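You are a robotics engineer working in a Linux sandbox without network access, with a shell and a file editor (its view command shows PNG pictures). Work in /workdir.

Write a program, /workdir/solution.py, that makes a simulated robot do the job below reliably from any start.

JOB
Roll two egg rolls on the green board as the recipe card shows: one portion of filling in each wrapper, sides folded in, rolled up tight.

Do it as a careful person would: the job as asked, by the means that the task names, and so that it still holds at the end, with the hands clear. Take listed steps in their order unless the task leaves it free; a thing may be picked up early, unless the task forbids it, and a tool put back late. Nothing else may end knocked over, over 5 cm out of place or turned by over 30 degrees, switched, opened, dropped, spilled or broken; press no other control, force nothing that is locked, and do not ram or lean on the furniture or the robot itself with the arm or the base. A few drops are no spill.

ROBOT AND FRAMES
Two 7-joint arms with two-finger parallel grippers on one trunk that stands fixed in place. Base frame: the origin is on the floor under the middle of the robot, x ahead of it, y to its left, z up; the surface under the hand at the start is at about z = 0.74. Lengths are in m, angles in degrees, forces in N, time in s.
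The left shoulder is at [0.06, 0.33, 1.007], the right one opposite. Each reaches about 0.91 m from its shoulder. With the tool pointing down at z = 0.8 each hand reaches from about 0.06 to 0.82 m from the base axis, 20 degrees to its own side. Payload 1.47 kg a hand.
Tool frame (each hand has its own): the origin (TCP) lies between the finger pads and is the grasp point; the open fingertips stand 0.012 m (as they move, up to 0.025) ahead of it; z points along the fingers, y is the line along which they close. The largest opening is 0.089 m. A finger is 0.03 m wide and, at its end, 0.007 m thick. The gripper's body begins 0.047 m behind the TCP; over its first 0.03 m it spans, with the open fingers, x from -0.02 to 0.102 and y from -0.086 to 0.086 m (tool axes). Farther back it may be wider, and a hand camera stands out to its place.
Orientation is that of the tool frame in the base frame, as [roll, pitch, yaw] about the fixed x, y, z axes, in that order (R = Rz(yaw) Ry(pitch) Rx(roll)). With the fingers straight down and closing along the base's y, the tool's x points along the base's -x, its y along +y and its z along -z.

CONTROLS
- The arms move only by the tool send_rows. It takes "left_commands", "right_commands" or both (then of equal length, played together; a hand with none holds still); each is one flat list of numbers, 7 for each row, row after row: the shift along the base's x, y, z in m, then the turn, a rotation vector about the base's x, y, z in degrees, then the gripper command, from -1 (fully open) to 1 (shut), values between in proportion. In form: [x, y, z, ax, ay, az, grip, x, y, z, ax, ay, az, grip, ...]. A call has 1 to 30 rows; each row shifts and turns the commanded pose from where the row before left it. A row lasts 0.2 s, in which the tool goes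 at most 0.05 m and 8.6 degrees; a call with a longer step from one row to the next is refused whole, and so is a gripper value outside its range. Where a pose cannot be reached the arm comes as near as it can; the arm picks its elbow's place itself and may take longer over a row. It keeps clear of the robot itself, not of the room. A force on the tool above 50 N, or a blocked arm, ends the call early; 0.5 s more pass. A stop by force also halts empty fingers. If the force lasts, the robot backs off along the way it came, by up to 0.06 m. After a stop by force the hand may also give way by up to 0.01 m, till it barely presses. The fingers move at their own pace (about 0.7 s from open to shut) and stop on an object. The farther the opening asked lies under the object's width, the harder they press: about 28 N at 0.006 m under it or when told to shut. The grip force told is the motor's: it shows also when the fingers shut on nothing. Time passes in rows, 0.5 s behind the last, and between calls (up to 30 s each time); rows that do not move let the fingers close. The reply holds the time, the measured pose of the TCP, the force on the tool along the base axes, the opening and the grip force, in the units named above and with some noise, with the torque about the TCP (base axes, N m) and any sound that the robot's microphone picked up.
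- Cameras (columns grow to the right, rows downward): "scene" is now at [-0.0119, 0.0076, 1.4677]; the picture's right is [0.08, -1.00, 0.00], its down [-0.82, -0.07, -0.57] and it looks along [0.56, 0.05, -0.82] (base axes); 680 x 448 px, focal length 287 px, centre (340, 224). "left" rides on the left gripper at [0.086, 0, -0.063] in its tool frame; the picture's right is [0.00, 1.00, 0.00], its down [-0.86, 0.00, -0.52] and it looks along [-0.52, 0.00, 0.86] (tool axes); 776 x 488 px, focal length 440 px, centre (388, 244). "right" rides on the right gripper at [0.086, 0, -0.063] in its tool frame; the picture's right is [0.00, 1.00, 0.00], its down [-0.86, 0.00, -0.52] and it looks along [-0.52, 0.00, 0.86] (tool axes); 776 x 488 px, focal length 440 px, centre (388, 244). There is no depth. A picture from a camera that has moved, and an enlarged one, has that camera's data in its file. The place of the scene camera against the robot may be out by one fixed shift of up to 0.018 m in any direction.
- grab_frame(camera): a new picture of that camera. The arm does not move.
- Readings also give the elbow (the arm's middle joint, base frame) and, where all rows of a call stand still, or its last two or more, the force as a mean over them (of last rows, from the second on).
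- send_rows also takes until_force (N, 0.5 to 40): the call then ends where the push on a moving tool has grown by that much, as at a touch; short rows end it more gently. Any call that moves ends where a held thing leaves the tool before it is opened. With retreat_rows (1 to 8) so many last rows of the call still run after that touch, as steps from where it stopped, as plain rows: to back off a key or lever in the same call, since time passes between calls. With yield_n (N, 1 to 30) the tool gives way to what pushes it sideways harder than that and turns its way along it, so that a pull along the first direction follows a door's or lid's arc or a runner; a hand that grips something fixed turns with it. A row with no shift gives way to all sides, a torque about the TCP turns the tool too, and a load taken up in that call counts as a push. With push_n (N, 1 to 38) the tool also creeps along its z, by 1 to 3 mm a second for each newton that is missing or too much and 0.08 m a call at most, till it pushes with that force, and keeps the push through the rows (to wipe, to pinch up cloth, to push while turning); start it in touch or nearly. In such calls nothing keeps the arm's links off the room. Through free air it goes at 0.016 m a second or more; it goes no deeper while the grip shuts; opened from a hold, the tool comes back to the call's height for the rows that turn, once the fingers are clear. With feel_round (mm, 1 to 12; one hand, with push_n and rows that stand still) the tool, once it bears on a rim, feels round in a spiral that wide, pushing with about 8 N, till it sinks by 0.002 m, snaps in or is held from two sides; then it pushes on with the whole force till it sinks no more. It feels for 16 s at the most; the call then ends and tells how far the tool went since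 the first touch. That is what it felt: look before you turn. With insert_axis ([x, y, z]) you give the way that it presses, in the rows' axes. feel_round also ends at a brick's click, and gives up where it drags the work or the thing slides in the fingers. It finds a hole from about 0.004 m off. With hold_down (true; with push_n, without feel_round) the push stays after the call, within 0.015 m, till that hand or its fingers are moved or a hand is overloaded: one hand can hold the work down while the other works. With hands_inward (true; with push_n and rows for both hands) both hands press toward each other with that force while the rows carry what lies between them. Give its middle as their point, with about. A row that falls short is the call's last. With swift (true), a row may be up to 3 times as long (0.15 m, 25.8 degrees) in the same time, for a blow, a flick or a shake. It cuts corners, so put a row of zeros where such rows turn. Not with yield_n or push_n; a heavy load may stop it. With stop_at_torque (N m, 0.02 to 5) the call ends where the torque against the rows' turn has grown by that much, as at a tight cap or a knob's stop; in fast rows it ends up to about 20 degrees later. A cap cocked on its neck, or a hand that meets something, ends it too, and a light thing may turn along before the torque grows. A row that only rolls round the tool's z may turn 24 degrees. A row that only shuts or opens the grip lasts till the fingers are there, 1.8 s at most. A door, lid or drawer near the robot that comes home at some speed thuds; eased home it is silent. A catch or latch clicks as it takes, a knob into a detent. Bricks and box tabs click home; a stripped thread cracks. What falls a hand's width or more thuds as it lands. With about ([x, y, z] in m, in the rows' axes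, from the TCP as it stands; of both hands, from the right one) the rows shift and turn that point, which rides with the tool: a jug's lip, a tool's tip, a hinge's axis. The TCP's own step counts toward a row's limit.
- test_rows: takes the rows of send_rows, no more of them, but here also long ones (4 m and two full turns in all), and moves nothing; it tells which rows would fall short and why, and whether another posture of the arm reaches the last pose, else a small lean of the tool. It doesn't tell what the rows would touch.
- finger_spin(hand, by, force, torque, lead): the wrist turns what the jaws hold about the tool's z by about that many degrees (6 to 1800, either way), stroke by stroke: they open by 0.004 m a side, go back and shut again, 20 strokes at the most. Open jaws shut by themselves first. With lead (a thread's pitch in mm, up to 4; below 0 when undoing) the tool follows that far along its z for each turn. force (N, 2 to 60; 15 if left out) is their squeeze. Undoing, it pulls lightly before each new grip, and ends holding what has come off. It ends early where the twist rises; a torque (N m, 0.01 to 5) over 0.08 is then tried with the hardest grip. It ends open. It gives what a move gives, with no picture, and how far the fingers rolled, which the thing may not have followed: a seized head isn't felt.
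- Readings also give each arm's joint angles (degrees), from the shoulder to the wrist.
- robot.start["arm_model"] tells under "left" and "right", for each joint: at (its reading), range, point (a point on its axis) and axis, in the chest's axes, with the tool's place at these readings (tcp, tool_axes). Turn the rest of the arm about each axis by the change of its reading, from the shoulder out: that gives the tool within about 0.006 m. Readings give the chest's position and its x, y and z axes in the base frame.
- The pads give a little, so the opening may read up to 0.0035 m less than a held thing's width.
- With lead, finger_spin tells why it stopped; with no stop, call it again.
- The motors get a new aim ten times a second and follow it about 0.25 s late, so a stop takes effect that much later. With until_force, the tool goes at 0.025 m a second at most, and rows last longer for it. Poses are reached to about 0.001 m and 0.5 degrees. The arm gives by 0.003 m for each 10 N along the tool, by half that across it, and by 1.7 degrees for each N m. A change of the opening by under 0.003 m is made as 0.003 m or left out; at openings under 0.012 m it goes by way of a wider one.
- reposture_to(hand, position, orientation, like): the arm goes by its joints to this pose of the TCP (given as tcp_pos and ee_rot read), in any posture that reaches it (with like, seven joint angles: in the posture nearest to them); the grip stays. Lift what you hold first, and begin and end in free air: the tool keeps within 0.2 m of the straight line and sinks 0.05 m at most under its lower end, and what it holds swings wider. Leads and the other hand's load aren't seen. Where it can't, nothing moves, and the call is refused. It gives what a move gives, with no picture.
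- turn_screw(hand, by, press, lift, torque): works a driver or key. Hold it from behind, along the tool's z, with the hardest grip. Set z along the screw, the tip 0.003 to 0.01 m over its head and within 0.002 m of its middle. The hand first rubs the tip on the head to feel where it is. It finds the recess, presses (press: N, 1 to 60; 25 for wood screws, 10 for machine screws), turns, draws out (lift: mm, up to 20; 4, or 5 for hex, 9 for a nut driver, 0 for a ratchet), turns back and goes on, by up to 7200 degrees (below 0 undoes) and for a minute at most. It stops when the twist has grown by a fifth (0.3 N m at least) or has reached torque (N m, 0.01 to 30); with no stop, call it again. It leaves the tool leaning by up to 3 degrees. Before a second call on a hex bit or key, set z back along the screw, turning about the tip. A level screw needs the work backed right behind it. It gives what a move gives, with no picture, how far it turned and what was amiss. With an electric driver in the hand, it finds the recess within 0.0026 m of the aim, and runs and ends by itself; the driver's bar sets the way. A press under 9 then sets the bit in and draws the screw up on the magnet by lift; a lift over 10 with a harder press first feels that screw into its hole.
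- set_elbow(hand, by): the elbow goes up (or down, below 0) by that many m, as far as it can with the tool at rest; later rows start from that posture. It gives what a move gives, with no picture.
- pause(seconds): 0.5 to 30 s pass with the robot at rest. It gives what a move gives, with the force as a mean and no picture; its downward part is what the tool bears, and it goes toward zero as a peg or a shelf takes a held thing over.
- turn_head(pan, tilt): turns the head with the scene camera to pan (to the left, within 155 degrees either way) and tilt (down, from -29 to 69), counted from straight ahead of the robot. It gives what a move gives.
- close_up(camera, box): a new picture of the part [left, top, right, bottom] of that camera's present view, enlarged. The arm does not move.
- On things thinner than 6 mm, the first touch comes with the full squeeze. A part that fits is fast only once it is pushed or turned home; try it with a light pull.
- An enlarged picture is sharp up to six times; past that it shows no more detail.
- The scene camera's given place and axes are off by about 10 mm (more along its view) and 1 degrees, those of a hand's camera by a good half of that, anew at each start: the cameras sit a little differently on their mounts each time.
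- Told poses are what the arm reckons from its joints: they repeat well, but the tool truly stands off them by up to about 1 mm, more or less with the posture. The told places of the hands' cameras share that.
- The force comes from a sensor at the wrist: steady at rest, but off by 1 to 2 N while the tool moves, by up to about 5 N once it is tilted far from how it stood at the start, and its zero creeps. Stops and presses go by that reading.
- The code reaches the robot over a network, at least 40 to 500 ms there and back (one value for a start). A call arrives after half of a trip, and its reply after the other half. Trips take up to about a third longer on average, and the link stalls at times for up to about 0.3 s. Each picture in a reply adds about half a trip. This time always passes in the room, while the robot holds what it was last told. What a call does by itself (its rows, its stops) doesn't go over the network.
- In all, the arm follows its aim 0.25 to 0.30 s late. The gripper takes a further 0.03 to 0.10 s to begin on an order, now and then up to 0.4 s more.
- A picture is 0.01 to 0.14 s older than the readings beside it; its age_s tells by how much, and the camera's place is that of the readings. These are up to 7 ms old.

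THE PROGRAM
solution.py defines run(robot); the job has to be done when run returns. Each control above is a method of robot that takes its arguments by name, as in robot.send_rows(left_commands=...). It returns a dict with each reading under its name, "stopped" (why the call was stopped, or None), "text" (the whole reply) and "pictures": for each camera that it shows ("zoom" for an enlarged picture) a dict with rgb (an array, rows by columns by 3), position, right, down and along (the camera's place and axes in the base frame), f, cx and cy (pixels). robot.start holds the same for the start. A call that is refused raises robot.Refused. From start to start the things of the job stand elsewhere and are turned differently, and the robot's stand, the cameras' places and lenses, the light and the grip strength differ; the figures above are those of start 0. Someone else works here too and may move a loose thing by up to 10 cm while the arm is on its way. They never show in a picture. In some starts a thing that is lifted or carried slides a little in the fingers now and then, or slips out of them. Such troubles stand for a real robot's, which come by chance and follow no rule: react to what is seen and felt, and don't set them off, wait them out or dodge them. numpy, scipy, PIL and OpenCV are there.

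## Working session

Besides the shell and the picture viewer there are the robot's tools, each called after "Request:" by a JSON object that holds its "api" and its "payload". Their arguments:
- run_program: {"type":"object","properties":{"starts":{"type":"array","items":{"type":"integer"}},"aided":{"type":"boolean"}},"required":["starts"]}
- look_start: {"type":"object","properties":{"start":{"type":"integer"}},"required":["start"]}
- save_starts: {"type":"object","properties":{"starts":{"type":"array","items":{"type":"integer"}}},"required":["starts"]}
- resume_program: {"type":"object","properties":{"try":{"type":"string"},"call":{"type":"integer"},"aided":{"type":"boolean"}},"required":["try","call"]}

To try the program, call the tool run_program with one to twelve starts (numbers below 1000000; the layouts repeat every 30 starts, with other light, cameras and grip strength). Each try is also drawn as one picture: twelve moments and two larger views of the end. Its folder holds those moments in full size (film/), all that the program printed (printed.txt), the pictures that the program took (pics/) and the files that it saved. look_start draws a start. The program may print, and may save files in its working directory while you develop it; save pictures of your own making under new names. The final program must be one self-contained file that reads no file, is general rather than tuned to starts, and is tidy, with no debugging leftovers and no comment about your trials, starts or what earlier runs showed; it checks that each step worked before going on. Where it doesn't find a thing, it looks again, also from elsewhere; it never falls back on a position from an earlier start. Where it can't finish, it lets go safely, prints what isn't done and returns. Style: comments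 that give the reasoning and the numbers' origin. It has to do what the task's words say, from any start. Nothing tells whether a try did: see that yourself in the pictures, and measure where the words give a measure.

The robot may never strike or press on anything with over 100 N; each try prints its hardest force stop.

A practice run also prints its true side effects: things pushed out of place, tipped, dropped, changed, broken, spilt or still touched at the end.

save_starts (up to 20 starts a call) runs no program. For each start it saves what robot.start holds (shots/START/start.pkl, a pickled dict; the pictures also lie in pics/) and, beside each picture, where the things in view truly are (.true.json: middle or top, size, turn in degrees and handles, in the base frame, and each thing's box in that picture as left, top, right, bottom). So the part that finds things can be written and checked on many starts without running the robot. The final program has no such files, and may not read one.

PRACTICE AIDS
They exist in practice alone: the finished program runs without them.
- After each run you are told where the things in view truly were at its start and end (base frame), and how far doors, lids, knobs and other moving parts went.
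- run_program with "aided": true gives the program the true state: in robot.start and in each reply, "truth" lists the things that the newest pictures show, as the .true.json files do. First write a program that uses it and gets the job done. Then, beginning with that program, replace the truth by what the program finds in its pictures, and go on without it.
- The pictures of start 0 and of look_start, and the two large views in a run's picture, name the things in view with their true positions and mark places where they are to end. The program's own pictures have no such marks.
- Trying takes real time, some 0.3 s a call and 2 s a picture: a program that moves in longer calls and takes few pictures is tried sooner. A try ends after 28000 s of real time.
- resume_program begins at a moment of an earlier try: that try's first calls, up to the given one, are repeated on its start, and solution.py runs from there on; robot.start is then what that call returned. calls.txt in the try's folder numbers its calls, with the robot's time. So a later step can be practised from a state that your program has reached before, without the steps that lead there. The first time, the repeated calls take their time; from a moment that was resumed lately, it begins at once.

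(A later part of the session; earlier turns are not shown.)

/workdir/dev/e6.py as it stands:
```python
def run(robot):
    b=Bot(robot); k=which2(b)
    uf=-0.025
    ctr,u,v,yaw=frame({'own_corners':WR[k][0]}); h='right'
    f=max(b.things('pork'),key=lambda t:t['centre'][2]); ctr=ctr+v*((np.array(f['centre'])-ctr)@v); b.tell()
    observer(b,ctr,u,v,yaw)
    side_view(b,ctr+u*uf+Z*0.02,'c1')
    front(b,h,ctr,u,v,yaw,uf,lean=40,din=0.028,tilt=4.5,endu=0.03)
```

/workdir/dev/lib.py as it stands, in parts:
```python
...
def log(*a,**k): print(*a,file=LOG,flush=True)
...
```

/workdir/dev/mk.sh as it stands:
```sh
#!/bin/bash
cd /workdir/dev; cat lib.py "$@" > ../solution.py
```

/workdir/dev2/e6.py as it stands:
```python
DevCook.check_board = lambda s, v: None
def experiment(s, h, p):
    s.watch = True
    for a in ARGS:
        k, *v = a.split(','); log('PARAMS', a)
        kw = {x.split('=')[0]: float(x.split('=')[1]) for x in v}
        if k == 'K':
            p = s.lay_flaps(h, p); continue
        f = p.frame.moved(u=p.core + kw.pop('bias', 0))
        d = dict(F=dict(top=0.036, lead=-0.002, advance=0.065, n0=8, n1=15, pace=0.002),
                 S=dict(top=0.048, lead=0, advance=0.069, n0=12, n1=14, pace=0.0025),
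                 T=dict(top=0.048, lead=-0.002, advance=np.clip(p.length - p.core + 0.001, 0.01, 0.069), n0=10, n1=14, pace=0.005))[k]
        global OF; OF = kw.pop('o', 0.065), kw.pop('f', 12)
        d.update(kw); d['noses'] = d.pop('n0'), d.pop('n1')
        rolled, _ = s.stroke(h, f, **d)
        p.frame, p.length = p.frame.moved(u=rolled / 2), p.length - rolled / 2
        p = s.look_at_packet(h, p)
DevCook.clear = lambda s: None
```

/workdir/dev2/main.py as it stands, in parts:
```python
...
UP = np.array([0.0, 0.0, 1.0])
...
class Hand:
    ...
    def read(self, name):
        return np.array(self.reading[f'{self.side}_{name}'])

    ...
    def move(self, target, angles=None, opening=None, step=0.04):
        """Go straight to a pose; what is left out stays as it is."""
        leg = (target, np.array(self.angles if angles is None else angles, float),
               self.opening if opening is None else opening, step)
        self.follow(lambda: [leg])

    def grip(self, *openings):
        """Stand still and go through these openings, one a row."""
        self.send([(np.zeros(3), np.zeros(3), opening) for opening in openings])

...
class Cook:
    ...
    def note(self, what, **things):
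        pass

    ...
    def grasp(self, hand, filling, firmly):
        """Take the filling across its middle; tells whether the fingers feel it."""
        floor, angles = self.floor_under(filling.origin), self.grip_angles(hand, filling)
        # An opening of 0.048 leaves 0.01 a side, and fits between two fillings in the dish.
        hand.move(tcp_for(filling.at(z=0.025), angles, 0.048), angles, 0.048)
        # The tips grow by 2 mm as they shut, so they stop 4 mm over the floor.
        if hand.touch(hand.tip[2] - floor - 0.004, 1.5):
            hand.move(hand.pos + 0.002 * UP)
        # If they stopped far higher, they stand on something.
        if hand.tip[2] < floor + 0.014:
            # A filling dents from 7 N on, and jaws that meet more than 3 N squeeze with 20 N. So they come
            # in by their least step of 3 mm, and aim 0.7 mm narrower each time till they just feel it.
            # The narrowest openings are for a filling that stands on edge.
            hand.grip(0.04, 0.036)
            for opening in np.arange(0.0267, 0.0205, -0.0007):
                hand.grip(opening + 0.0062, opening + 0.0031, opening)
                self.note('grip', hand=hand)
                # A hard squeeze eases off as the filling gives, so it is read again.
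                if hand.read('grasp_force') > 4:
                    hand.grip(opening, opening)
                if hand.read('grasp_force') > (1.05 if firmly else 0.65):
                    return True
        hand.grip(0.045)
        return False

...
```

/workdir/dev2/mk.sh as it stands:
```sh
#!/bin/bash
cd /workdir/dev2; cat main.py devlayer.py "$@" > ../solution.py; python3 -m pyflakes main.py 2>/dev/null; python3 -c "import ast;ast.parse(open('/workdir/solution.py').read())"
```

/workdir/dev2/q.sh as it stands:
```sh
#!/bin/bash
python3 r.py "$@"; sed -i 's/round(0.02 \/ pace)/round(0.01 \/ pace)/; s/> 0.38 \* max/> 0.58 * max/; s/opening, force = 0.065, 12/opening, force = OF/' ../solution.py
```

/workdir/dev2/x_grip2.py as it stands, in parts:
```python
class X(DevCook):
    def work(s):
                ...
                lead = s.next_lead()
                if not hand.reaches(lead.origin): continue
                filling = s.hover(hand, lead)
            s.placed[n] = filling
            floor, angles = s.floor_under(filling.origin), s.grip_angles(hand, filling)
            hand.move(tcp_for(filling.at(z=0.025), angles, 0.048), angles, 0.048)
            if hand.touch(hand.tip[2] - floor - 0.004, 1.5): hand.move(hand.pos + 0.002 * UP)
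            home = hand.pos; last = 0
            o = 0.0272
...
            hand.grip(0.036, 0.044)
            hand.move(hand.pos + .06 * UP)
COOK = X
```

```bash
cd /workdir/runs; for d in 094_*; do echo "== $d"; grep '^GRIP' $d/log.txt | cut -c6-200; done
```

```text
== 094_start185
K 0.0267 | STOP z10.0 Fz0.0 0.0273/1.4
K 0.0274 | STOP z8.9 Fz0.2 0.0276/0.7
K 0.0267 | STOP z8.6 Fz-0.4 0.0273/1.0
K 0.0274 |  z2.9 Fz-0.3 0.0276/0.6
K 0.0267 |  z3.7 Fz2.3 0.0267/1.4
K 0.0274 | STOP z5.4 Fz0.4 0.0285/2.2
K 0.0267 |  z3.6 Fz1.7 0.0273/1.4
K 0.0274 |  z1.8 Fz0.1 0.0276/0.0
K 0.0267 |  z3.2 Fz0.7 0.0273/0.4
K 0.0274 |  z3.2 Fz1.3 0.0273/1.2
K 0.0267 |  z3.1 Fz0.8 0.0273/0.3
K 0.0274 |  z2.6 Fz1.4 0.0276/0.6
K 0.0267 |  z3.6 Fz1.9 0.0267/1.3
K 0.0274 |  z2.8 Fz1.5 0.0273/0.9
L 0.0267 |  z11.4 Fz1.9 0.0276/0.8 |  z9.9 Fz3.4 0.0276/2.2 |  z9.2 Fz5.3 0.0279/2.3 |  z4.6 Fz2.8 0.0276/1.8
L 0.0274 |  z11.8 Fz1.2 0.0273/0.6 |  z10.8 Fz3.6 0.0276/1.4 |  z9.7 Fz4.7 0.0279/2.0 |  z4.1 Fz3.3 0.0276/1.6
L 0.0267 |  z11.2 Fz2.1 0.0276/1.3 |  z8.3 Fz1.3 0.0273/0.8 |  z6.7 Fz1.9 0.0273/1.4 |  z2.8 Fz2.5 0.0273/1.3
L 0.0274 |  z11.8 Fz1.3 0.0273/0.4 |  z10.3 Fz3.6 0.0279/1.6 |  z9.1 Fz5.1 0.0285/2.9 |  z4.1 Fz1.9 0.0276/1.3
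L 0.0267 |  z11.7 Fz2.9 0.0273/1.0 |  z10.8 Fz4.1 0.0273/1.9 |  z9.9 Fz5.8 0.0276/2.3 |  z5.8 Fz3.1 0.0276/2.9
L 0.0274 |  z10.8 Fz2.5 0.0279/1.4 |  z10.3 Fz3.6 0.0279/1.4 |  z9.2 Fz6.3 0.0285/2.5 |  z2.9 Fz1.9 0.0276/0.8
L 0.0267 |  z11.8 Fz3.5 0.0267/1.0 |  z10.8 Fz4.8 0.0273/2.0 |  z9.8 Fz6.3 0.0276/2.1 |  z8.3 Fz8.0 0.0279/4.3
L 0.0274 |  z10.7 Fz2.4 0.0279/0.7 |  z8.4 Fz2.0 0.0279/1.1 |  z6.0 Fz0.9 0.0276/0.8 |  z2.6 Fz1.8 0.0276/0.9
L 0.0267 |  z11.8 Fz3.6 0.0267/1.8 |  z10.7 Fz4.6 0.0273/2.5 |  z9.9 Fz6.9 0.0276/2.7 |  z5.5 Fz3.9 0.0273/2.3
L 0.0274 |  z10.9 Fz0.9 0.0279/0.0 |  z10.1 Fz3.0 0.0285/1.6 |  z6.4 Fz0.0 0.0279/0.8 |  z4.0 Fz1.6 0.0279/1.8
L 0.0267 |  z11.8 Fz3.0 0.0273/1.6 |  z10.6 Fz4.6 0.0273/2.4 |  z9.6 Fz6.9 0.0276/2.5 |  z4.5 Fz3.4 0.0273/2.0
L 0.0274 |  z11.5 Fz1.0 0.0273/0.8 |  z10.5 Fz3.2 0.0276/1.4 |  z9.4 Fz5.1 0.0279/2.5 |  z3.1 Fz1.7 0.0276/1.9
L 0.0267 |  z12.0 Fz1.7 0.0267/1.0 |  z11.0 Fz4.0 0.0273/2.1 |  z10.0 Fz4.7 0.0276/2.3 |  z6.2 Fz6.5 0.0276/3.3
L 0.0274 |  z11.2 Fz1.4 0.0276/0.7 |  z10.2 Fz3.5 0.0279/2.0 |  z9.6 Fz6.0 0.0285/2.4 |  z3.9 Fz2.3 0.0279/1.6
== 094_start223
K 0.0267 | STOP z9.4 Fz-0.3 0.0276/0.8
K 0.0274 |  z3.5 Fz2.1 0.0276/0.5
K 0.0267 | STOP z10.1 Fz-0.2 0.0268/1.4
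K 0.0274 |  z3.0 Fz1.3 0.0280/1.7
K 0.0267 | STOP z9.5 Fz-0.2 0.0272/1.0
K 0.0274 | STOP z9.3 Fz-0.4 0.0276/1.6
K 0.0267 | STOP z9.3 Fz-0.5 0.0252/19.2
K 0.0274 |  z3.6 Fz1.8 0.0276/0.7
K 0.0267 | STOP z9.2 Fz0.2 0.0272/2.3
K 0.0274 |  z3.3 Fz1.3 0.0280/1.4
K 0.0267 | STOP z9.1 Fz-0.1 0.0272/1.8
K 0.0274 |  z3.6 Fz1.5 0.0276/1.4
K 0.0267 | STOP z9.0 Fz-0.3 0.0272/1.8
K 0.0274 |  z2.0 Fz0.1 0.0280/1.0
L 0.0267 |  z11.3 Fz2.8 0.0276/1.5 |  z9.9 Fz4.7 0.0280/1.9 |  z8.4 Fz3.3 0.0276/1.9 |  z2.0 Fz0.4 0.0268/0.6
L 0.0274 |  z10.3 Fz0.3 0.0276/0.2 |  z9.3 Fz0.4 0.0276/0.2 |  z6.2 Fz0.1 0.0276/0.0 |  z3.3 Fz0.1 0.0276/0.2
L 0.0267 |  z10.8 Fz0.8 0.0268/0.8 |  z8.5 Fz1.3 0.0272/0.7 |  z6.2 Fz1.2 0.0268/0.7 |  z2.2 Fz0.5 0.0268/1.2
L 0.0274 |  z10.6 Fz0.6 0.0272/0.4 |  z8.6 Fz0.8 0.0276/0.3 |  z6.4 Fz0.7 0.0272/0.3 |  z2.5 Fz0.5 0.0272/0.1
L 0.0267 |  z10.8 Fz0.4 0.0272/0.0 |  z9.1 Fz0.6 0.0272/0.6 |  z6.8 Fz0.8 0.0272/0.9 |  z2.7 Fz1.8 0.0272/0.8
L 0.0274 |  z10.7 Fz0.5 0.0272/0.4 |  z9.1 Fz1.7 0.0272/1.1 |  z6.8 Fz1.5 0.0272/1.0 |  z2.9 Fz1.0 0.0272/0.2
L 0.0267 |  z10.7 Fz0.8 0.0272/0.3 |  z8.9 Fz1.6 0.0272/0.4 |  z6.7 Fz0.7 0.0272/0.5 |  z2.2 Fz0.8 0.0272/0.4
L 0.0274 |  z10.5 Fz0.7 0.0272/0.6 |  z10.1 Fz1.3 0.0272/0.7 |  z6.7 Fz1.3 0.0272/0.8 |  z3.2 Fz1.1 0.0272/0.6
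L 0.0267 |  z10.3 Fz1.9 0.0268/1.0 |  z9.1 Fz1.4 0.0272/0.9 |  z6.8 Fz1.2 0.0268/0.6 |  z2.9 Fz1.0 0.0268/1.4
L 0.0274 |  z10.3 Fz0.4 0.0276/0.1 |  z8.3 Fz0.8 0.0276/0.0 |  z6.4 Fz0.4 0.0276/0.5 |  z1.9 Fz0.4 0.0276/0.0
L 0.0267 |  z10.9 Fz1.8 0.0268/0.9 |  z8.9 Fz1.5 0.0272/1.1 |  z6.6 Fz1.0 0.0268/0.9 |  z2.3 Fz1.4 0.0272/0.9
L 0.0274 |  z11.0 Fz0.0 0.0276/0.3 |  z8.9 Fz0.6 0.0276/0.4 |  z7.0 Fz0.3 0.0276/0.1 |  z2.7 Fz0.1 0.0276/0.0
L 0.0267 |  z10.6 Fz0.3 0.0272/0.3 |  z9.1 Fz0.9 0.0276/1.1 |  z7.1 Fz1.0 0.0272/0.7 |  z2.9 Fz0.8 0.0272/0.9
L 0.0274 |  z10.6 Fz0.4 0.0272/0.1 |  z9.8 Fz1.3 0.0276/0.9 |  z7.3 Fz1.4 0.0272/1.1 |  z3.3 Fz1.8 0.0272/0.6
== 094_start224
K 0.0267 |  z3.8 Fz1.8 0.0276/1.4
K 0.0274 |  z3.1 Fz0.8 0.0276/1.1
K 0.0267 | STOP z10.2 Fz-0.3 0.0267/1.9
K 0.0274 |  z3.6 Fz1.3 0.0279/0.6
K 0.0267 |  z3.0 Fz2.3 0.0276/2.1
K 0.0274 |  z2.2 Fz0.1 0.0279/0.3
K 0.0267 |  z3.2 Fz1.4 0.0273/1.1
K 0.0274 |  z2.7 Fz0.1 0.0276/0.0
K 0.0267 |  z3.0 Fz0.9 0.0267/0.1
K 0.0274 |  z3.3 Fz0.6 0.0273/0.9
K 0.0267 |  z2.9 Fz0.9 0.0273/0.5
K 0.0274 |  z2.8 Fz0.8 0.0276/0.5
K 0.0267 |  z3.0 Fz1.9 0.0267/1.0
K 0.0274 |  z2.7 Fz0.2 0.0276/0.0
L 0.0267 |  z11.6 Fz0.6 0.0273/2.1 |  z10.6 Fz3.2 0.0276/1.6 |  z8.5 Fz1.9 0.0276/2.1 |  z3.7 Fz1.5 0.0273/1.2
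L 0.0274 |  z11.9 Fz1.2 0.0273/0.8 |  z10.6 Fz2.6 0.0276/2.0 |  z9.4 Fz5.2 0.0285/3.0 |  z3.6 Fz1.6 0.0276/1.2
L 0.0267 |  z12.2 Fz2.2 0.0267/1.7 |  z10.8 Fz3.7 0.0273/2.2 |  z9.8 Fz5.4 0.0276/2.9 |  z4.2 Fz2.4 0.0267/1.7
L 0.0274 |  z11.4 Fz0.4 0.0279/0.3 |  z9.0 Fz0.7 0.0276/0.7 |  z7.7 Fz1.1 0.0276/1.1 |  z3.7 Fz1.3 0.0276/0.8
L 0.0267 |  z11.7 Fz3.2 0.0273/1.0 |  z10.7 Fz3.5 0.0276/1.8 |  z9.4 Fz5.5 0.0276/2.4 |  z2.9 Fz2.2 0.0273/1.6
L 0.0274 |  z11.3 Fz0.4 0.0279/0.4 |  z10.2 Fz2.4 0.0285/1.0 |  z7.4 Fz0.4 0.0276/1.0 |  z4.1 Fz1.2 0.0276/0.7
L 0.0267 |  z12.2 Fz2.2 0.0267/1.3 |  z10.9 Fz4.2 0.0273/1.7 |  z10.0 Fz5.5 0.0276/2.4 |  z4.4 Fz2.1 0.0273/1.9
L 0.0274 |  z10.6 Fz0.6 0.0279/0.5 |  z8.6 Fz0.2 0.0279/0.1 |  z6.5 Fz0.8 0.0279/1.2 |  z2.4 Fz1.6 0.0279/0.9
L 0.0267 |  z11.9 Fz1.4 0.0273/0.6 |  z9.9 Fz1.9 0.0273/1.9 |  z8.6 Fz3.2 0.0273/1.7 |  z3.8 Fz0.5 0.0267/0.2
L 0.0274 |  z11.2 Fz-0.3 0.0279/0.4 |  z10.1 Fz2.8 0.0285/1.9 |  z6.6 Fz-0.1 0.0279/0.5 |  z4.1 Fz1.1 0.0279/1.0
L 0.0267 |  z12.2 Fz2.2 0.0273/0.4 |  z10.7 Fz3.0 0.0276/2.0 |  z9.5 Fz5.2 0.0276/2.6 |  z4.8 Fz-0.4 0.0273/1.0
L 0.0274 |  z11.2 Fz0.1 0.0279/0.4 |  z10.5 Fz2.0 0.0279/0.8 |  z7.3 Fz0.1 0.0279/0.0 |  z3.8 Fz0.1 0.0279/0.1
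L 0.0267 |  z11.1 Fz0.9 0.0267/1.0 |  z10.0 Fz2.5 0.0273/1.0 |  z6.9 Fz0.9 0.0273/0.4 |  z3.2 Fz1.1 0.0273/0.7
L 0.0274 |  z11.3 Fz0.3 0.0276/0.1 |  z9.1 Fz0.6 0.0279/0.8 |  z7.3 Fz0.7 0.0279/0.7 |  z4.0 Fz0.7 0.0276/0.6
```

```bash
cd /workdir/dev2; python3 - <<'E'
s=open('x_grip2.py').read()
i=s.index("            for rep in range(14):"); j=s.index("            hand.move(hand.pos + .06 * UP)")
s=s[:i]+'''            o = 0.0272
            hand.grip(0.04, 0.036, 0.033, 0.03)
            for rep in range(64):
                kind = 'ABDF'[rng.integers(4)]
                if kind == 'A': hand.grip(o + 0.0093, o + 0.0093); hand.grip(o + 0.0062, o + 0.0031, o)
                elif kind == 'B': hand.grip(o + 0.0062, o + 0.0062, o + 0.0031); hand.grip(o)
                elif kind == 'D': hand.grip(o + 0.008); hand.grip(o)
                else: hand.grip(o + 0.018); hand.grip(o)
                w, g = hand.read('width'), hand.read('grasp_force')
                spike = g > 3.5 or w < o - 0.0009
                log('GRIP', kind, '%.4f' % o, rd(), 'SPIKE' if spike else '')
                if spike: hand.grip(o, o); o -= 0.0008
                else: o += 0.0002 if g > 1.2 else -0.0003 if g < 0.7 else 0
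                if o < 0.0205: break
            hand.grip(0.036, 0.044)
'''+s[j:]
open('x_grip2.py','w').write(s)
E
./mk.sh x_grip2.py
```

```text
(no output)
```

Request:
{"api": "run_program", "payload": {"starts": [224,223,185,180], "aided": true}}

```text
start 224: the program ran to its end; ended at 292 s after 209 calls; force stops 0; side effects: portion1 broken; picture: runs/095_start224/film.png
truly, at the start (base frame, m): square wrapper middle [0.422, 0.339, 0.753], its own corners [[0.308, 0.44, 0.753], [0.322, 0.225, 0.753], [0.536, 0.239, 0.753], [0.523, 0.453, 0.753]], 100% lying open; square wrapper middle [0.438, 0.09, 0.753], its own corners [[0.324, 0.19, 0.753], [0.338, -0.024, 0.753], [0.552, -0.011, 0.753], [0.539, 0.204, 0.753]], 100% lying open; pork filling portion middle [0.487, -0.207, 0.756], turned -59.0 degrees; pork filling portion middle [0.547, -0.17, 0.756], turned -59.0 degrees; square filling dish middle [0.517, -0.188, 0.746], turned -59.0 degrees; green rolling board middle [0.43, 0.215, 0.746], turned -86.0 degrees; recipe card middle [0.74, 0.281, 0.873], turned -94.0 degrees; mini egg roll middle [0.39, -0.46, 0.757], turned 0.0 degrees; mini egg roll middle [0.51, -0.46, 0.757], turned 0.0 degrees
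truly, at the end (base frame, m): square wrapper middle [0.422, 0.339, 0.753], its own corners [[0.308, 0.44, 0.753], [0.322, 0.225, 0.753], [0.536, 0.239, 0.753], [0.523, 0.453, 0.753]], 100% lying open; square wrapper middle [0.438, 0.09, 0.753], its own corners [[0.324, 0.19, 0.753], [0.338, -0.024, 0.753], [0.552, -0.011, 0.753], [0.539, 0.204, 0.753]], 100% lying open; pork filling portion middle [0.513, -0.19, 0.756], turned -58.0 degrees; pork filling portion middle [0.548, -0.17, 0.756], turned -57.0 degrees; mini egg roll middle [0.39, -0.512, 0.757], turned 0.0 degrees; mini egg roll middle [0.39, -0.46, 0.757], turned 0.0 degrees; small baking sheet middle [0.45, -0.538, 0.745], turned -90.0 degrees; mini egg roll middle [0.51, -0.512, 0.757], turned 0.0 degrees; mini egg roll middle [0.51, -0.46, 0.757], turned 0.0 degrees; green rolling board middle [0.43, 0.215, 0.746], turned -86.0 degrees
Not done: no filling is in sight

start 223: the program ran to its end; ended at 493 s after 296 calls; force stops 0; side effects: portion0 broken; portion1 broken; picture: runs/095_start223/film.png
truly, at the start (base frame, m): square wrapper middle [0.377, 0.298, 0.753], its own corners [[0.253, 0.386, 0.753], [0.29, 0.174, 0.753], [0.501, 0.211, 0.753], [0.465, 0.422, 0.753]], 100% lying open; square wrapper middle [0.42, 0.052, 0.753], its own corners [[0.296, 0.139, 0.753], [0.332, -0.072, 0.753], [0.544, -0.036, 0.753], [0.507, 0.176, 0.753]], 100% lying open; pork filling portion middle [0.419, -0.268, 0.756], turned -100.0 degrees; pork filling portion middle [0.488, -0.28, 0.756], turned -100.0 degrees; green rolling board middle [0.399, 0.175, 0.746], turned -80.0 degrees; recipe card middle [0.705, 0.061, 0.873], turned -90.0 degrees; square filling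 dish middle [0.454, -0.274, 0.746], turned -100.0 degrees
truly, at the end (base frame, m): square wrapper middle [0.377, 0.298, 0.753], its own corners [[0.253, 0.386, 0.753], [0.29, 0.174, 0.753], [0.501, 0.211, 0.753], [0.465, 0.422, 0.753]], 100% lying open; square wrapper middle [0.42, 0.052, 0.753], its own corners [[0.296, 0.139, 0.753], [0.332, -0.072, 0.753], [0.544, -0.036, 0.753], [0.507, 0.176, 0.753]], 100% lying open; pork filling portion middle [0.419, -0.27, 0.756], turned -100.0 degrees; pork filling portion middle [0.489, -0.279, 0.756], turned -99.0 degrees; mini egg roll middle [0.34, -0.51, 0.757], turned 0.0 degrees; mini egg roll middle [0.34, -0.562, 0.757], turned 0.0 degrees; mini egg roll middle [0.34, -0.614, 0.757], turned 0.0 degrees; mini egg roll middle [0.34, -0.666, 0.757], turned 0.0 degrees; small baking sheet middle [0.4, -0.588, 0.745], turned -90.0 degrees; mini egg roll middle [0.46, -0.51, 0.757], turned 0.0 degrees; mini egg roll middle [0.46, -0.562, 0.757], turned 0.0 degrees; mini egg roll middle [0.46, -0.614, 0.757], turned 0.0 degrees; mini egg roll middle [0.46, -0.666, 0.757], turned 0.0 degrees; rack leg middle [0.33, -0.8, 0.783], turned -90.0 degrees; rack leg middle [0.33, -0.84, 0.783], turned -90.0 degrees; square filling dish middle [0.454, -0.274, 0.746], turned -100.0 degrees

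start 185: the program ran to its end; ended at 240 s after 183 calls; force stops 0; side effects: portion0 broken; portion1 broken; picture: runs/095_start185/film.png
truly, at the start (base frame, m): square wrapper middle [0.566, 0.349, 0.753], its own corners [[0.462, 0.459, 0.753], [0.456, 0.244, 0.753], [0.671, 0.238, 0.753], [0.677, 0.453, 0.753]], 100% lying open; square wrapper middle [0.559, 0.099, 0.753], its own corners [[0.455, 0.209, 0.753], [0.448, -0.005, 0.753], [0.663, -0.012, 0.753], [0.67, 0.203, 0.753]], 100% lying open; pork filling portion middle [0.538, -0.166, 0.756], turned -112.0 degrees; pork filling portion middle [0.603, -0.191, 0.756], turned -112.0 degrees; square filling dish middle [0.57, -0.178, 0.746], turned -112.0 degrees; green rolling board middle [0.563, 0.224, 0.746], turned -92.0 degrees; mini egg roll middle [0.54, -0.46, 0.757], turned 0.0 degrees
truly, at the end (base frame, m): square wrapper middle [0.566, 0.349, 0.753], its own corners [[0.462, 0.459, 0.753], [0.456, 0.244, 0.753], [0.671, 0.238, 0.753], [0.677, 0.453, 0.753]], 100% lying open; square wrapper middle [0.559, 0.099, 0.753], its own corners [[0.455, 0.209, 0.753], [0.448, -0.005, 0.753], [0.663, -0.012, 0.753], [0.67, 0.203, 0.753]], 100% lying open; pork filling portion middle [0.54, -0.166, 0.756], turned -111.0 degrees; pork filling portion middle [0.605, -0.192, 0.756], turned -111.0 degrees; mini egg roll middle [0.54, -0.512, 0.757], turned 0.0 degrees; mini egg roll middle [0.54, -0.564, 0.757], turned 0.0 degrees; mini egg roll middle [0.54, -0.46, 0.757], turned 0.0 degrees; mini egg roll middle [0.54, -0.616, 0.757], turned 0.0 degrees; small baking sheet middle [0.6, -0.538, 0.745], turned -90.0 degrees

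start 180: the program ran to its end; ended at 197 s after 143 calls; force stops 0; side effects: portion1 broken; picture: runs/095_start180/film.png
truly, at the start (base frame, m): square wrapper middle [0.513, 0.282, 0.753], its own corners [[0.416, 0.399, 0.753], [0.396, 0.185, 0.753], [0.61, 0.165, 0.753], [0.63, 0.379, 0.753]], 100% lying open; square wrapper middle [0.489, 0.033, 0.753], its own corners [[0.392, 0.15, 0.753], [0.372, -0.064, 0.753], [0.586, -0.084, 0.753], [0.606, 0.13, 0.753]], 100% lying open; pork filling portion middle [0.545, -0.25, 0.756], turned -67.0 degrees; pork filling portion middle [0.609, -0.223, 0.756], turned -67.0 degrees; green rolling board middle [0.501, 0.157, 0.746], turned -95.0 degrees; square filling dish middle [0.577, -0.236, 0.746], turned -67.0 degrees; mini egg roll middle [0.44, -0.51, 0.757], turned 0.0 degrees; mini egg roll middle [0.56, -0.51, 0.757], turned 0.0 degrees; recipe card middle [0.799, 0.079, 0.873], turned -89.0 degrees; mini egg roll middle [0.44, -0.562, 0.757], turned 0.0 degrees; mini egg roll middle [0.56, -0.562, 0.757], turned 0.0 degrees; small baking sheet middle [0.5, -0.588, 0.745], turned -90.0 degrees; mini egg roll middle [0.44, -0.614, 0.757], turned 0.0 degrees
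truly, at the end (base frame, m): square wrapper middle [0.513, 0.282, 0.753], its own corners [[0.416, 0.399, 0.753], [0.396, 0.185, 0.753], [0.61, 0.165, 0.753], [0.63, 0.379, 0.753]], 100% lying open; square wrapper middle [0.489, 0.033, 0.753], its own corners [[0.392, 0.15, 0.753], [0.372, -0.064, 0.753], [0.586, -0.084, 0.753], [0.606, 0.13, 0.753]], 100% lying open; pork filling portion middle [0.574, -0.239, 0.756], turned -67.0 degrees; pork filling portion middle [0.61, -0.223, 0.756], turned -67.0 degrees; mini egg roll middle [0.44, -0.51, 0.757], turned 0.0 degrees; mini egg roll middle [0.44, -0.562, 0.757], turned 0.0 degrees; mini egg roll middle [0.44, -0.614, 0.757], turned 0.0 degrees; mini egg roll middle [0.44, -0.666, 0.757], turned 0.0 degrees; small baking sheet middle [0.5, -0.588, 0.745], turned -90.0 degrees; mini egg roll middle [0.56, -0.51, 0.757], turned 0.0 degrees; mini egg roll middle [0.56, -0.562, 0.757], turned 0.0 degrees; rack leg middle [0.43, -0.8, 0.783], turned -90.0 degrees; mini egg roll middle [0.56, -0.614, 0.757], turned 0.0 degrees; mini egg roll middle [0.56, -0.666, 0.757], turned 0.0 degrees; rack leg middle [0.43, -0.84, 0.783], turned -90.0 degrees
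```

```bash
cd /workdir/runs; ls -d 09[5-9]*; for d in 095_*; do echo "== $d"; grep '^GRIP' $d/log.txt | cut -c6- | sed 's/0\.0\([0-9][0-9][0-9]\)/\1/g; s/ SPIKE/!!/; s/ $//' | tr '\n' '|'; echo; done; cat 095_*/log.txt | grep '^GRIP' | awk '{n[$2]++; if($5=="SPIKE")s[$2]++} END{for(k in n)print k,n[k],s[k]}'
```

```text
095_start180
095_start185
095_start223
095_start224
== 095_start180
A 272 230/15.2!!|A 264 269/0.3|D 261 261/1.0|B 261 265/0.3|B 258 250/1.8|F 260 265/0.0|B 257 261/0.1|B 254 226/18.0!!|F 246 250/0.4|A 243 246/0.0|B 240 242/0.3|B 237 242/0.9|B 237 242/0.3|B 234 238/0.7|A 234 238/0.9|F 234 238/1.1|A 234 238/0.8|B 234 238/0.6|D 231 226/0.0|B 228 230/0.5|D 225 222/0.4|D 222 222/0.4|D 219 254/0.0|D 216 218/0.0|A 213 218/0.8|D 213 218/0.3|D 210 211/1.3|F 212 215/0.7|B 212 215/0.4|D 209 211/1.1|D 209 211/0.3|A 206 211/0.8|B 206 207/0.7|A 206 211/0.9|B 206 211/0.6|F 272 269/0.2|D 269 269/0.0|B 266 269/0.0|F 263 261/0.1|A 260 261/0.1|D 257 261/0.2|A 254 257/0.1|A 251 254/0.0|B 248 246/0.1|B 245 246/0.0|D 242 246/0.1|A 239 238/0.1|A 236 238/0.2|B 233 238/0.1|F 230 222/0.0|B 227 222/0.1|F 224 222/0.0|F 221 222/0.1|A 218 215/0.0|A 215 211/0.0|B 212 211/0.0|A 209 211/0.2|F 206 199/0.1|
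== 095_start185
B 272 273/0.6|B 269 243/19.2!!|F 261 261/0.6|B 258 249/3.0|D 260 264/0.4|B 257 261/0.6|B 254 237/18.5!!|A 246 213/16.2!!|B 238 240/1.1|A 238 240/1.0|D 238 240/0.5|A 235 201/15.7!!|D 227 231/0.9|A 227 195/17.3!!|B 219 228/0.1|A 216 219/1.5|B 218 225/1.2|B 218 225/0.0|F 215 216/0.5|D 212 216/0.4|B 209 207/0.8|D 209 213/0.6|F 206 207/1.3|A 208 213/1.3|D 210 213/0.8|B 210 216/0.2|F 207 207/1.3|B 209 213/0.9|B 209 213/0.4|A 206 207/0.8|F 206 213/0.9|D 206 180/18.5!!|F 272 228/14.8!!|D 264 267/0.5|D 261 261/0.5|F 258 261/0.6|A 255 261/0.4|A 252 255/0.1|A 249 252/0.0|B 246 249/0.0|D 243 249/0.9|F 243 249/0.5|D 240 240/0.6|F 237 243/0.8|B 237 243/0.8|D 237 237/0.6|B 234 240/0.9|A 234 228/3.5|B 236 237/0.8|D 236 240/0.3|B 233 231/1.0|B 233 237/1.2|A 233 228/9.0!!|A 225 228/1.4|B 227 228/1.0|B 227 231/1.1|D 227 231/0.8|D 227 231/0.8|B 227 228/0.9|A 227 231/0.2|A 224 189/16.5!!|A 216 216/1.5|D 218 219/0.7|A 218 219/0.7|D 218 228/1.8|F 220 219/0.1|B 217 225/0.1|B 214 216/1.0|A 214 216/1.2|D 214 216/0.1|A 211 216/0.7|B 211 216/0.9|A 211 216/0.4|F 208 213/1.0|D 208 213/0.4|
== 095_start223
B 272 276/0.4|D 269 272/1.7|B 271 276/1.2|B 271 276/1.2|D 271 272/0.2|D 268 268/1.1|A 268 272/1.2|B 268 272/0.3|D 265 268/0.8|B 265 268/0.8|F 265 264/0.5|B 262 268/1.1|D 262 264/0.1|D 259 260/1.0|D 259 264/0.4|F 256 256/0.1|B 253 252/1.0|D 253 256/0.5|D 250 252/1.4|D 252 256/0.7|B 252 256/0.7|A 252 248/7.4!!|F 244 248/1.3|F 246 252/1.0|F 246 248/1.3|D 248 252/1.5|F 250 256/1.0|A 250 252/1.2|F 250 256/0.9|F 250 228/18.5!!|F 242 248/1.8|D 244 252/0.9|F 244 248/1.4|D 246 252/1.3|B 248 208/14.3!!|A 240 244/1.8|D 242 248/0.9|B 242 248/0.8|A 242 248/0.7|F 242 244/1.0|A 242 248/0.9|B 242 244/1.4|A 244 248/1.4|F 246 252/0.6|A 243 220/19.4!!|B 235 240/2.1|A 237 244/1.3|B 239 244/1.3|D 241 220/19.8!!|A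 233 240/1.5|F 235 244/1.5|A 237 244/1.4|D 239 244/1.2|B 239 240/0.8|D 239 244/1.3|D 241 244/1.4|B 243 248/0.7|A 243 248/1.0|F 243 212/17.3!!|A 235 244/1.5|B 237 244/1.3|F 239 204/16.2!!|D 231 236/1.6|B 233 236/1.3|B 272 284/0.0|A 269 272/1.3|D 271 276/1.0|F 271 276/0.0|D 268 268/0.8|D 268 272/0.5|D 265 264/0.7|B 265 268/0.9|D 265 268/0.4|B 262 264/1.4|D 264 268/0.6|F 261 232/17.6!!|F 253 256/1.0|A 253 260/1.0|F 253 256/0.0|B 250 252/1.1|D 250 256/0.3|A 247 252/1.5|F 249 256/0.6|A 246 248/1.6|A 248 252/1.9|F 250 252/0.8|F 250 256/1.7|F 252 204/10.6!!|D 244 224/18.7!!|D 236 240/1.1|D 236 244/0.1|D 233 240/0.7|F 233 220/16.5!!|F 225 228/1.1|B 225 320/0.6|F 222 232/1.5|B 224 228/2.1|D 226 232/1.6|F 228 236/1.3|B 230 224/12.1!!|F 222 228/1.3|F 224 232/1.2|B 224 228/1.4|F 226 232/1.1|F 226 204/20.3!!|B 218 224/1.5|A 220 224/2.6|B 222 228/1.2|A 222 228/7.4!!|B 214 224/1.6|B 216 224/1.7|D 218 228/1.5|B 220 228/1.0|D 220 224/1.8|D 222 228/1.2|D 222 224/1.3|A 224 228/1.4|F 226 232/1.1|B 226 232/0.9|A 226 232/1.2|F 226 232/1.7|A 228 232/0.8|B 228 232/0.0|A 225 212/17.4!!|B 217 208/14.2!!|B 209 220/1.9|D 211 216/2.4|F 213 220/0.9|
== 095_start224
B 272 273/0.5|B 269 267/6.1!!|A 261 267/1.2|D 261 251/9.4!!|A 253 260/1.1|B 253 257/1.5|F 255 260/1.7|B 257 264/1.0|D 257 260/1.7|D 259 264/0.8|D 259 264/0.4|F 256 257/0.8|B 256 260/0.4|A 253 245/13.0!!|F 245 251/0.3|A 242 245/5.9!!|F 234 239/1.3|F 236 239/1.6|B 238 239/0.9|A 238 245/1.3|F 240 239/0.9|D 240 245/1.0|A 240 248/0.9|A 240 245/1.5|D 242 248/0.2|A 239 208/17.7!!|A 231 232/0.8|B 231 236/1.0|F 231 236/0.0|A 228 232/0.8|A 228 229/0.8|A 228 229/1.0|F 228 229/1.4|F 230 232/1.2|F 230 232/0.4|A 227 229/0.9|F 227 229/0.8|B 227 232/0.7|A 227 232/0.3|A 224 229/1.3|F 226 229/0.9|D 226 229/0.7|A 226 232/0.4|D 223 223/0.8|D 223 229/0.7|A 223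 229/0.6|B 220 220/1.2|A 220 220/1.3|F 222 223/0.6|D 219 229/1.4|A 221 223/1.2|F 221 223/1.4|A 223 229/1.1|F 223 229/0.2|D 220 220/1.5|F 222 223/0.6|B 219 211/6.4!!|D 211 217/2.0|A 213 217/6.1!!|
A 81 14
B 88 8
D 80 4
F 71 8
```

```bash
cd /workdir/dev2; cp main.py main_v9.py; python3 - <<'E'
s=open('main.py').read()
i=s.index("            # A filling dents from 7 N on, and jaws that meet more"); j=s.index("                self.note('grip', hand=hand)")
s=s[:i]+'''            # The jaws' least steps, of 3 mm, push the filling to their middle without rolling it over.
            hand.grip(0.04, 0.0365, 0.0333, 0.0301)
            # It dents from 7 N on, and jaws that are held up 1 mm short of their aim squeeze with 20 N. So
            # they shut in one go, from 2 mm under its width on and narrower each time, till they just feel it.
            # The narrowest openings are for a filling that stands on edge.
            for opening in np.arange(0.027, 0.0205, -0.0007):
                hand.grip(opening + 0.008)
                hand.grip(opening)
'''+s[j:]
open('main.py','w').write(s)
E
cd ../runs; grep -v '^   \.' 089_start223/log.txt | sed -n '/== R/,/== L/p' | cut -c1-210
```

```text
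== R
sheet #38 miss 0.0005 z 0.7520 err [-0.0002, -0.0009]
filling #41 err [0.0016, 0.003] yawerr -0.7 tilt 1
filling #43 err [0.0011, 0.0025] yawerr -0.7 tilt 1
grip #47 w 0.0248 g 18.6
grip #49 w 0.0264 g 0.8
sheet #56 miss 0.0006 z 0.7520 err [-0.0002, 0.0003]
placed #56 err [-0.0016, -0.0003] yawerr -1.5 tilt 0 off [0.0022, 0.0046] skew 1.7
pinch #61 w 0.0028 g 23.8
pinch #71 w 0.0028 g 24.8
packet #76 R01 at [-0.1, -0.126] yaw 9.9 L 0.206 W 0.108 tail -0.001 pink [0.01, 0.034] n1113 | core [0.02, -0.0] skew 0 tilt 0 | far [0.204, -0.001] top 0.054 open 0.52 ears [[-0.013, 0.025, 0.054], [-0.016, -
lane #87 left near [-0.135, -0.17] turn 0 strain 0.000
packet #97 R02 at [-0.13, -0.166] yaw 9.8 L 0.212 W 0.105 tail -0.001 pink [0.014, 0.037] n985 | core [0.026, 0.0] skew -1 tilt 0 | far [0.212, -0.002] top 0.056 open 0.52 ears [[-0.011, 0.024, 0.056], [-0.013,
free #99 left q [77.0, 18.0, 8.0, 139.0, -78.0, 75.0, 155.0] E [0.08, 0.19, 1.27]
tuck #102 height=0.003704970226008464 force=[-1.2  0.1  5. ]
packet #105 R03 at [-0.13, -0.167] yaw 9.8 L 0.210 W 0.106 tail -0.001 pink [0.015, 0.039] n972 | core [0.027, -0.0] skew 0 tilt 3 | far [0.21, -0.001] top 0.040 open 0.52 ears [[-0.027, 0.029, 0.028], [-0.023,
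free #107 left q [78.0, 26.0, 10.0, 136.0, -83.0, 88.0, 162.0] E [0.09, 0.16, 1.25]
stroke #110 tcp -0.020 z 0.0247 F -3.3 2.0 11.2 contact -0.002 (0.018) side 0.010
stroke #111 tcp 0.020 z 0.0264 F -1.6 1.2 11.1 contact 0.021 (0.000) side 0.007
stroke #112 tcp 0.061 z 0.0266 F -0.8 0.4 15.0 contact 0.043 (-0.018) side 0.003
stroke #113 tcp 0.099 z 0.0145 F -2.1 2.2 10.4 contact 0.061 (-0.038) side 0.015
stroke #114 tcp 0.110 z 0.0148 F -4.8 4.2 14.9 contact 0.063 (-0.047) side 0.004
packet #118 R04 at [-0.067, -0.166] yaw 9.8 L 0.149 W 0.116 tail -0.001 | core [0.025, -0.002] skew 0 tilt 178 | far [0.149, -0.001] top 0.034 open 0.37 ears [[0.031, 0.042, 0.007], [0.024, -0.036, 0.007]]
seam #118 seam=0.149
free #120 left q [68.0, 24.0, 7.0, 137.0, -92.0, 80.0, 160.0] E [0.12, 0.17, 1.26]
stroke #123 tcp -0.014 z 0.0283 F 1.8 1.2 10.2 contact 0.009 (0.023) side 0.005
stroke #124 tcp 0.023 z 0.0276 F -1.9 2.6 15.0 contact 0.013 (-0.011) side 0.007
stroke #125 tcp 0.063 z 0.0270 F 1.0 -0.7 7.4 contact 0.045 (-0.019) side 0.009
stroke #126 tcp 0.100 z 0.0183 F -3.5 1.4 12.4 contact 0.054 (-0.046) side 0.005
stroke #127 tcp 0.119 z 0.0196 F -4.5 1.3 14.7 contact 0.065 (-0.053) side 0.004
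packet #131 R05 at [-0.006, -0.167] yaw 10.6 L 0.090 W 0.122 tail -0.000 | core [0.024, -0.002] skew -1 tilt 7 | far [0.09, 0.0] top 0.036 open 0.23 ears [[-0.02, 0.042, 0.017], [-0.017, -0.032, 0.021]]
seam #131 seam=0.09
free #133 left q [63.0, 26.0, 4.0, 134.0, -99.0, 78.0, 160.0] E [0.14, 0.17, 1.25]
stroke #136 tcp -0.018 z 0.0316 F 0.1 0.9 8.7 contact 0.006 (0.024) side 0.010
stroke #137 tcp 0.018 z 0.0311 F -5.6 1.0 14.0 contact 0.017 (-0.001) side 0.006
abort #137 done=4 sliding=True
stroke #137 tcp 0.018 z 0.0311 F -5.6 1.0 14.0 contact 0.017 (-0.001) side 0.006
packet #141 R06 at [-0.003, -0.166] yaw 11.5 L 0.088 W 0.122 tail -0.001 | core [0.024, -0.002] skew -1 tilt 13 | far [0.088, -0.001] top 0.037 open 0.22 ears [[-0.019, 0.041, 0.016], [-0.018, -0.033, 0.021]]
seam #141 seam=0.088
free #143 left q [62.0, 27.0, 4.0, 133.0, -99.0, 77.0, 160.0] E [0.14, 0.17, 1.24]
stroke #146 tcp -0.017 z 0.0318 F 1.9 0.6 7.9 contact -0.006 (0.010) side 0.003
stroke #147 tcp 0.018 z 0.0299 F -3.9 0.3 12.9 contact 0.005 (-0.013) side 0.002
stroke #148 tcp 0.057 z 0.0286 F -3.7 -0.6 11.6 contact 0.033 (-0.025) side -0.008
stroke #149 tcp 0.096 z 0.0200 F -4.2 -0.2 11.3 contact 0.041 (-0.054) side 0.003
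stroke #150 tcp 0.115 z 0.0195 F -5.3 -0.3 14.0 contact 0.063 (-0.052) side 0.004
packet #154 R07 at [0.061, -0.17] yaw 15.8 L 0.082 W 0.124 tail -0.000 | core [0.025, -0.002] skew 0 tilt 24 | far [0.084, -0.001] top 0.037 open 0.21 ears [[-0.021, 0.041, 0.017], [-0.018, -0.032, 0.019]]
seam #154 seam=0.082
lane #154 left near [-0.002, -0.17] turn 0 strain 0.000
packet #165 R08 at [-0.003, -0.172] yaw 11.9 L 0.082 W 0.122 tail -0.001 | core [0.024, -0.002] skew 1 tilt 29 | far [0.082, -0.003] top 0.037 open 0.21 ears [[-0.019, 0.041, 0.018], [-0.017, -0.032, 0.02]]
free #167 left q [69.0, 28.0, -3.0, 132.0, -96.0, 76.0, 160.0] E [0.13, 0.16, 1.24]
stroke #170 tcp -0.018 z 0.0325 F -0.0 1.3 10.0 contact -0.008 (0.010) side 0.004
stroke #171 tcp 0.017 z 0.0294 F -4.7 0.5 12.1 contact 0.013 (-0.004) side -0.002
abort #171 done=4 sliding=True
stroke #171 tcp 0.017 z 0.0294 F -4.7 0.5 12.1 contact 0.013 (-0.004) side -0.002
packet #175 R09 at [-0.001, -0.172] yaw 12.8 L 0.082 W 0.123 tail -0.002 | core [0.025, -0.003] skew 0 tilt 31 | far [0.081, -0.004] top 0.037 open 0.2 ears [[-0.02, 0.04, 0.018], [-0.018, -0.032, 0.02]]
seam #175 seam=0.082
free #177 left q [66.0, 28.0, -1.0, 131.0, -97.0, 76.0, 159.0] E [0.13, 0.16, 1.24]
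stroke #180 tcp -0.018 z 0.0324 F 0.9 0.8 8.2 contact 0.002 (0.020) side -0.002
stroke #181 tcp 0.016 z 0.0286 F -4.6 0.5 11.8 contact 0.014 (-0.002) side 0.000
abort #181 done=4 sliding=True
stroke #181 tcp 0.016 z 0.0286 F -4.6 0.5 11.8 contact 0.014 (-0.002) side 0.000
packet #185 R10 at [0.003, -0.172] yaw 12.8 L 0.081 W 0.123 tail -0.002 | core [0.026, -0.002] skew 1 tilt 32 | far [0.081, -0.003] top 0.037 open 0.2 ears [[-0.021, 0.039, 0.02], [-0.019, -0.033, 0.02]]
seam #185 seam=0.081
free #187 left q [64.0, 28.0, 0.0, 130.0, -98.0, 76.0, 158.0] E [0.14, 0.16, 1.24]
stroke #190 tcp -0.017 z 0.0316 F 1.5 1.3 8.3 contact -0.010 (0.006) side 0.001
stroke #191 tcp 0.017 z 0.0272 F -4.1 0.3 10.6 contact -0.001 (-0.018) side -0.001
abort #191 done=4 sliding=True
stroke #191 tcp 0.017 z 0.0272 F -4.1 0.3 10.6 contact -0.001 (-0.018) side -0.001
packet #195 R11 at [0.007, -0.173] yaw 13.9 L 0.080 W 0.123 tail -0.002 | core [0.025, -0.002] skew 0 tilt 33 | far [0.08, -0.004] top 0.037 open 0.2 ears [[-0.02, 0.039, 0.021], [-0.018, -0.033, 0.021]]
seam #195 seam=0.08
free #197 left q [62.0, 29.0, 2.0, 130.0, -98.0, 77.0, 158.0] E [0.15, 0.16, 1.24]
stroke #200 tcp -0.016 z 0.0315 F 1.3 1.3 7.8 contact -0.003 (0.014) side -0.004
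stroke #201 tcp 0.019 z 0.0265 F -3.4 0.6 9.7 contact 0.001 (-0.018) side -0.003
stroke #202 tcp 0.059 z 0.0210 F -1.0 0.0 3.4 contact 0.021 (-0.039) side -0.020
stroke #203 tcp 0.097 z 0.0183 F -4.5 0.5 12.4 contact 0.058 (-0.039) side -0.005
packet #207 R12 at [0.072, -0.168] yaw 9.8 L 0.072 W 0.124 tail -0.004 | core [0.023, -0.003] skew 1 tilt 37 | far [0.074, -0.004] top 0.037 open 0.18 ears [[-0.019, 0.039, 0.022], [-0.016, -0.031, 0.022]]
seam #207 seam=0.072
lane #207 left near [0.008, -0.17] turn 0 strain 0.000
packet #218 R13 at [0.004, -0.17] yaw 9.8 L 0.072 W 0.123 tail -0.003 | core [0.022, -0.002] skew 0 tilt 37 | far [0.073, -0.004] top 0.038 open 0.18 ears [[-0.018, 0.04, 0.022], [-0.016, -0.031, 0.023]]
free #220 left q [68.0, 27.0, -4.0, 133.0, -101.0, 74.0, 160.0] E [0.13, 0.16, 1.24]
stroke #223 tcp -0.016 z 0.0320 F 2.3 1.7 7.2 contact -0.000 (0.016) side 0.009
stroke #224 tcp 0.018 z 0.0288 F -4.2 1.1 13.0 contact 0.003 (-0.015) side 0.004
stroke #225 tcp 0.056 z 0.0209 F -2.7 0.3 6.3 contact 0.013 (-0.043) side 0.003
abort #225 done=8 sliding=True
stroke #225 tcp 0.056 z 0.0209 F -2.7 0.3 6.3 contact 0.013 (-0.043) side 0.003
packet #228 R14 at [0.022, -0.17] yaw 9.8 L 0.073 W 0.124 tail -0.003 | core [0.022, -0.003] skew -1 tilt 49 | far [0.073, -0.006] top 0.039 open 0.18 ears [[-0.018, 0.039, 0.023], [-0.016, -0.031, 0.022]]
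seam #228 seam=0.073
free #230 left q [64.0, 27.0, -2.0, 132.0, -103.0, 73.0, 160.0] E [0.14, 0.17, 1.24]
stroke #233 tcp -0.017 z 0.0340 F 1.7 0.9 7.6 contact -0.002 (0.014) side 0.001
stroke #234 tcp 0.018 z 0.0302 F -4.1 2.4 14.6 contact 0.007 (-0.011) side 0.004
stroke #235 tcp 0.058 z 0.0280 F -0.3 -1.0 9.1 contact 0.035 (-0.023) side 0.006
stroke #236 tcp 0.087 z 0.0248 F 0.3 -0.6 11.1 contact 0.039 (-0.048) side -0.001
packet #240 R15 at [0.074, -0.173] yaw 8.6 L 0.054 W 0.122 tail -0.000 | core [0.024, -0.0] skew -1 tilt 89 | far [0.022, -0.002] top 0.042 open 0.13 ears [[0.019, 0.039, 0.023], [0.019, -0.029, 0.019]]
seam #240 seam=0.02
== L
```

```bash
cd /workdir/runs; for d in 090_start223 091_start223; do grep -v '^   \.' $d/log.txt | cut -c1-210; done
```

```text
== R
packet #1 R01 at [0.062, 0.0] yaw 10.1 L 0.091 W 0.122 tail -0.000 | core [0.024, -0.002] skew -0 tilt 7 | far [0.091, 0.001] top 0.036 open 0.23 ears [[-0.02, 0.042, 0.017], [-0.017, -0.033, 0.021]]
PARAMS T,n0=22,n1=13,lead=0.006
free #3 left q [58.0, 19.0, 2.0, 135.0, -98.0, 63.0, 152.0] E [0.13, 0.21, 1.27]
stroke #7 tcp -0.005 z 0.0305 F 2.0 0.3 8.4 contact 0.010 (0.015) side 0.004 | core 0.001 z 0.016 tilt 3 skew -0 far 0.066
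stroke #9 tcp 0.012 z 0.0279 F 0.2 1.9 12.4 contact 0.011 (-0.001) side 0.012 | core 0.009 z 0.016 tilt 27 skew -0 far 0.066
stroke #11 tcp 0.029 z 0.0257 F -3.5 0.4 11.3 contact 0.020 (-0.009) side 0.004 | core 0.015 z 0.018 tilt 41 skew -0 far 0.067
stroke #13 tcp 0.048 z 0.0186 F 0.3 -0.2 -0.3 contact 0.059 (0.011) side 0.018 | core 0.004 z 0.017 tilt 10 skew -0 far 0.067
stroke #15 tcp 0.069 z 0.0154 F -1.6 2.1 14.4 contact 0.015 (-0.054) side 0.004 | core 0.013 z 0.016 tilt 21 skew -0 far 0.067
stroke #17 tcp 0.084 z 0.0153 F -4.6 1.1 15.1 contact 0.017 (-0.067) side 0.003 | core 0.016 z 0.017 tilt 30 skew -1 far 0.068
stroke #19 tcp 0.102 z 0.0167 F -6.1 0.4 16.1 contact 0.032 (-0.070) side 0.002 | core 0.034 z 0.017 tilt 30 skew -1 far 0.085
stroke #21 tcp 0.122 z 0.0186 F -6.5 1.2 16.7 contact 0.052 (-0.070) side 0.003 | core 0.054 z 0.017 tilt 29 skew -1 far 0.105
packet #25 R02 at [0.112, 0.003] yaw 10.1 L 0.083 W 0.123 tail -0.001 | core [0.024, -0.002] skew -2 tilt 4 | far [0.084, -0.002] top 0.037 open 0.21 ears [[-0.018, 0.042, 0.021], [-0.017, -0.033, 0.024]]
== R
packet #1 R01 at [0.063, 0.0] yaw 11.3 L 0.089 W 0.122 tail 0.000 | far [0.091, -0.001] top 0.036 open 0.23
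PARAMS T,n0=13,n1=14,lead=0.003,pace=0.0025
free #3 left q [62.0, 25.0, 4.0, 134.0, -98.0, 74.0, 158.0] E [0.14, 0.18, 1.25]
stroke #7 tcp -0.010 z 0.0312 F 1.3 1.1 9.5 contact 0.011 (0.022) side 0.006 far 0.066
stroke #9 tcp 0.008 z 0.0302 F -1.0 1.0 12.8 contact 0.015 (0.007) side 0.010 far 0.066
stroke #11 tcp 0.025 z 0.0291 F -4.2 -0.2 11.8 contact 0.020 (-0.005) side -0.001 far 0.067
stroke #13 tcp 0.044 z 0.0292 F -4.3 -0.8 11.2 contact 0.030 (-0.014) side -0.000 far 0.068
stroke #15 tcp 0.066 z 0.0217 F -0.5 -0.2 0.8 contact 0.068 (0.002) side -0.010 far 0.068
stroke #17 tcp 0.085 z 0.0187 F -3.1 0.1 9.5 contact 0.023 (-0.061) side -0.002
stroke #19 tcp 0.103 z 0.0177 F -4.6 -0.7 11.7 contact 0.036 (-0.068) side -0.002
stroke #21 tcp 0.118 z 0.0176 F -5.1 -0.3 12.5 contact 0.052 (-0.066) side -0.002
packet #25 R02 at [0.105, 0.002] yaw 11.3 L 0.083 W 0.124 tail -0.001 | far [0.082, -0.002] top 0.037 open 0.21
```

```bash
cd /workdir/dev2; ./q.sh 089 223 R05 e6.py T,f=19,pace=0.0025
```

```text
try 089_start223 call 131
```

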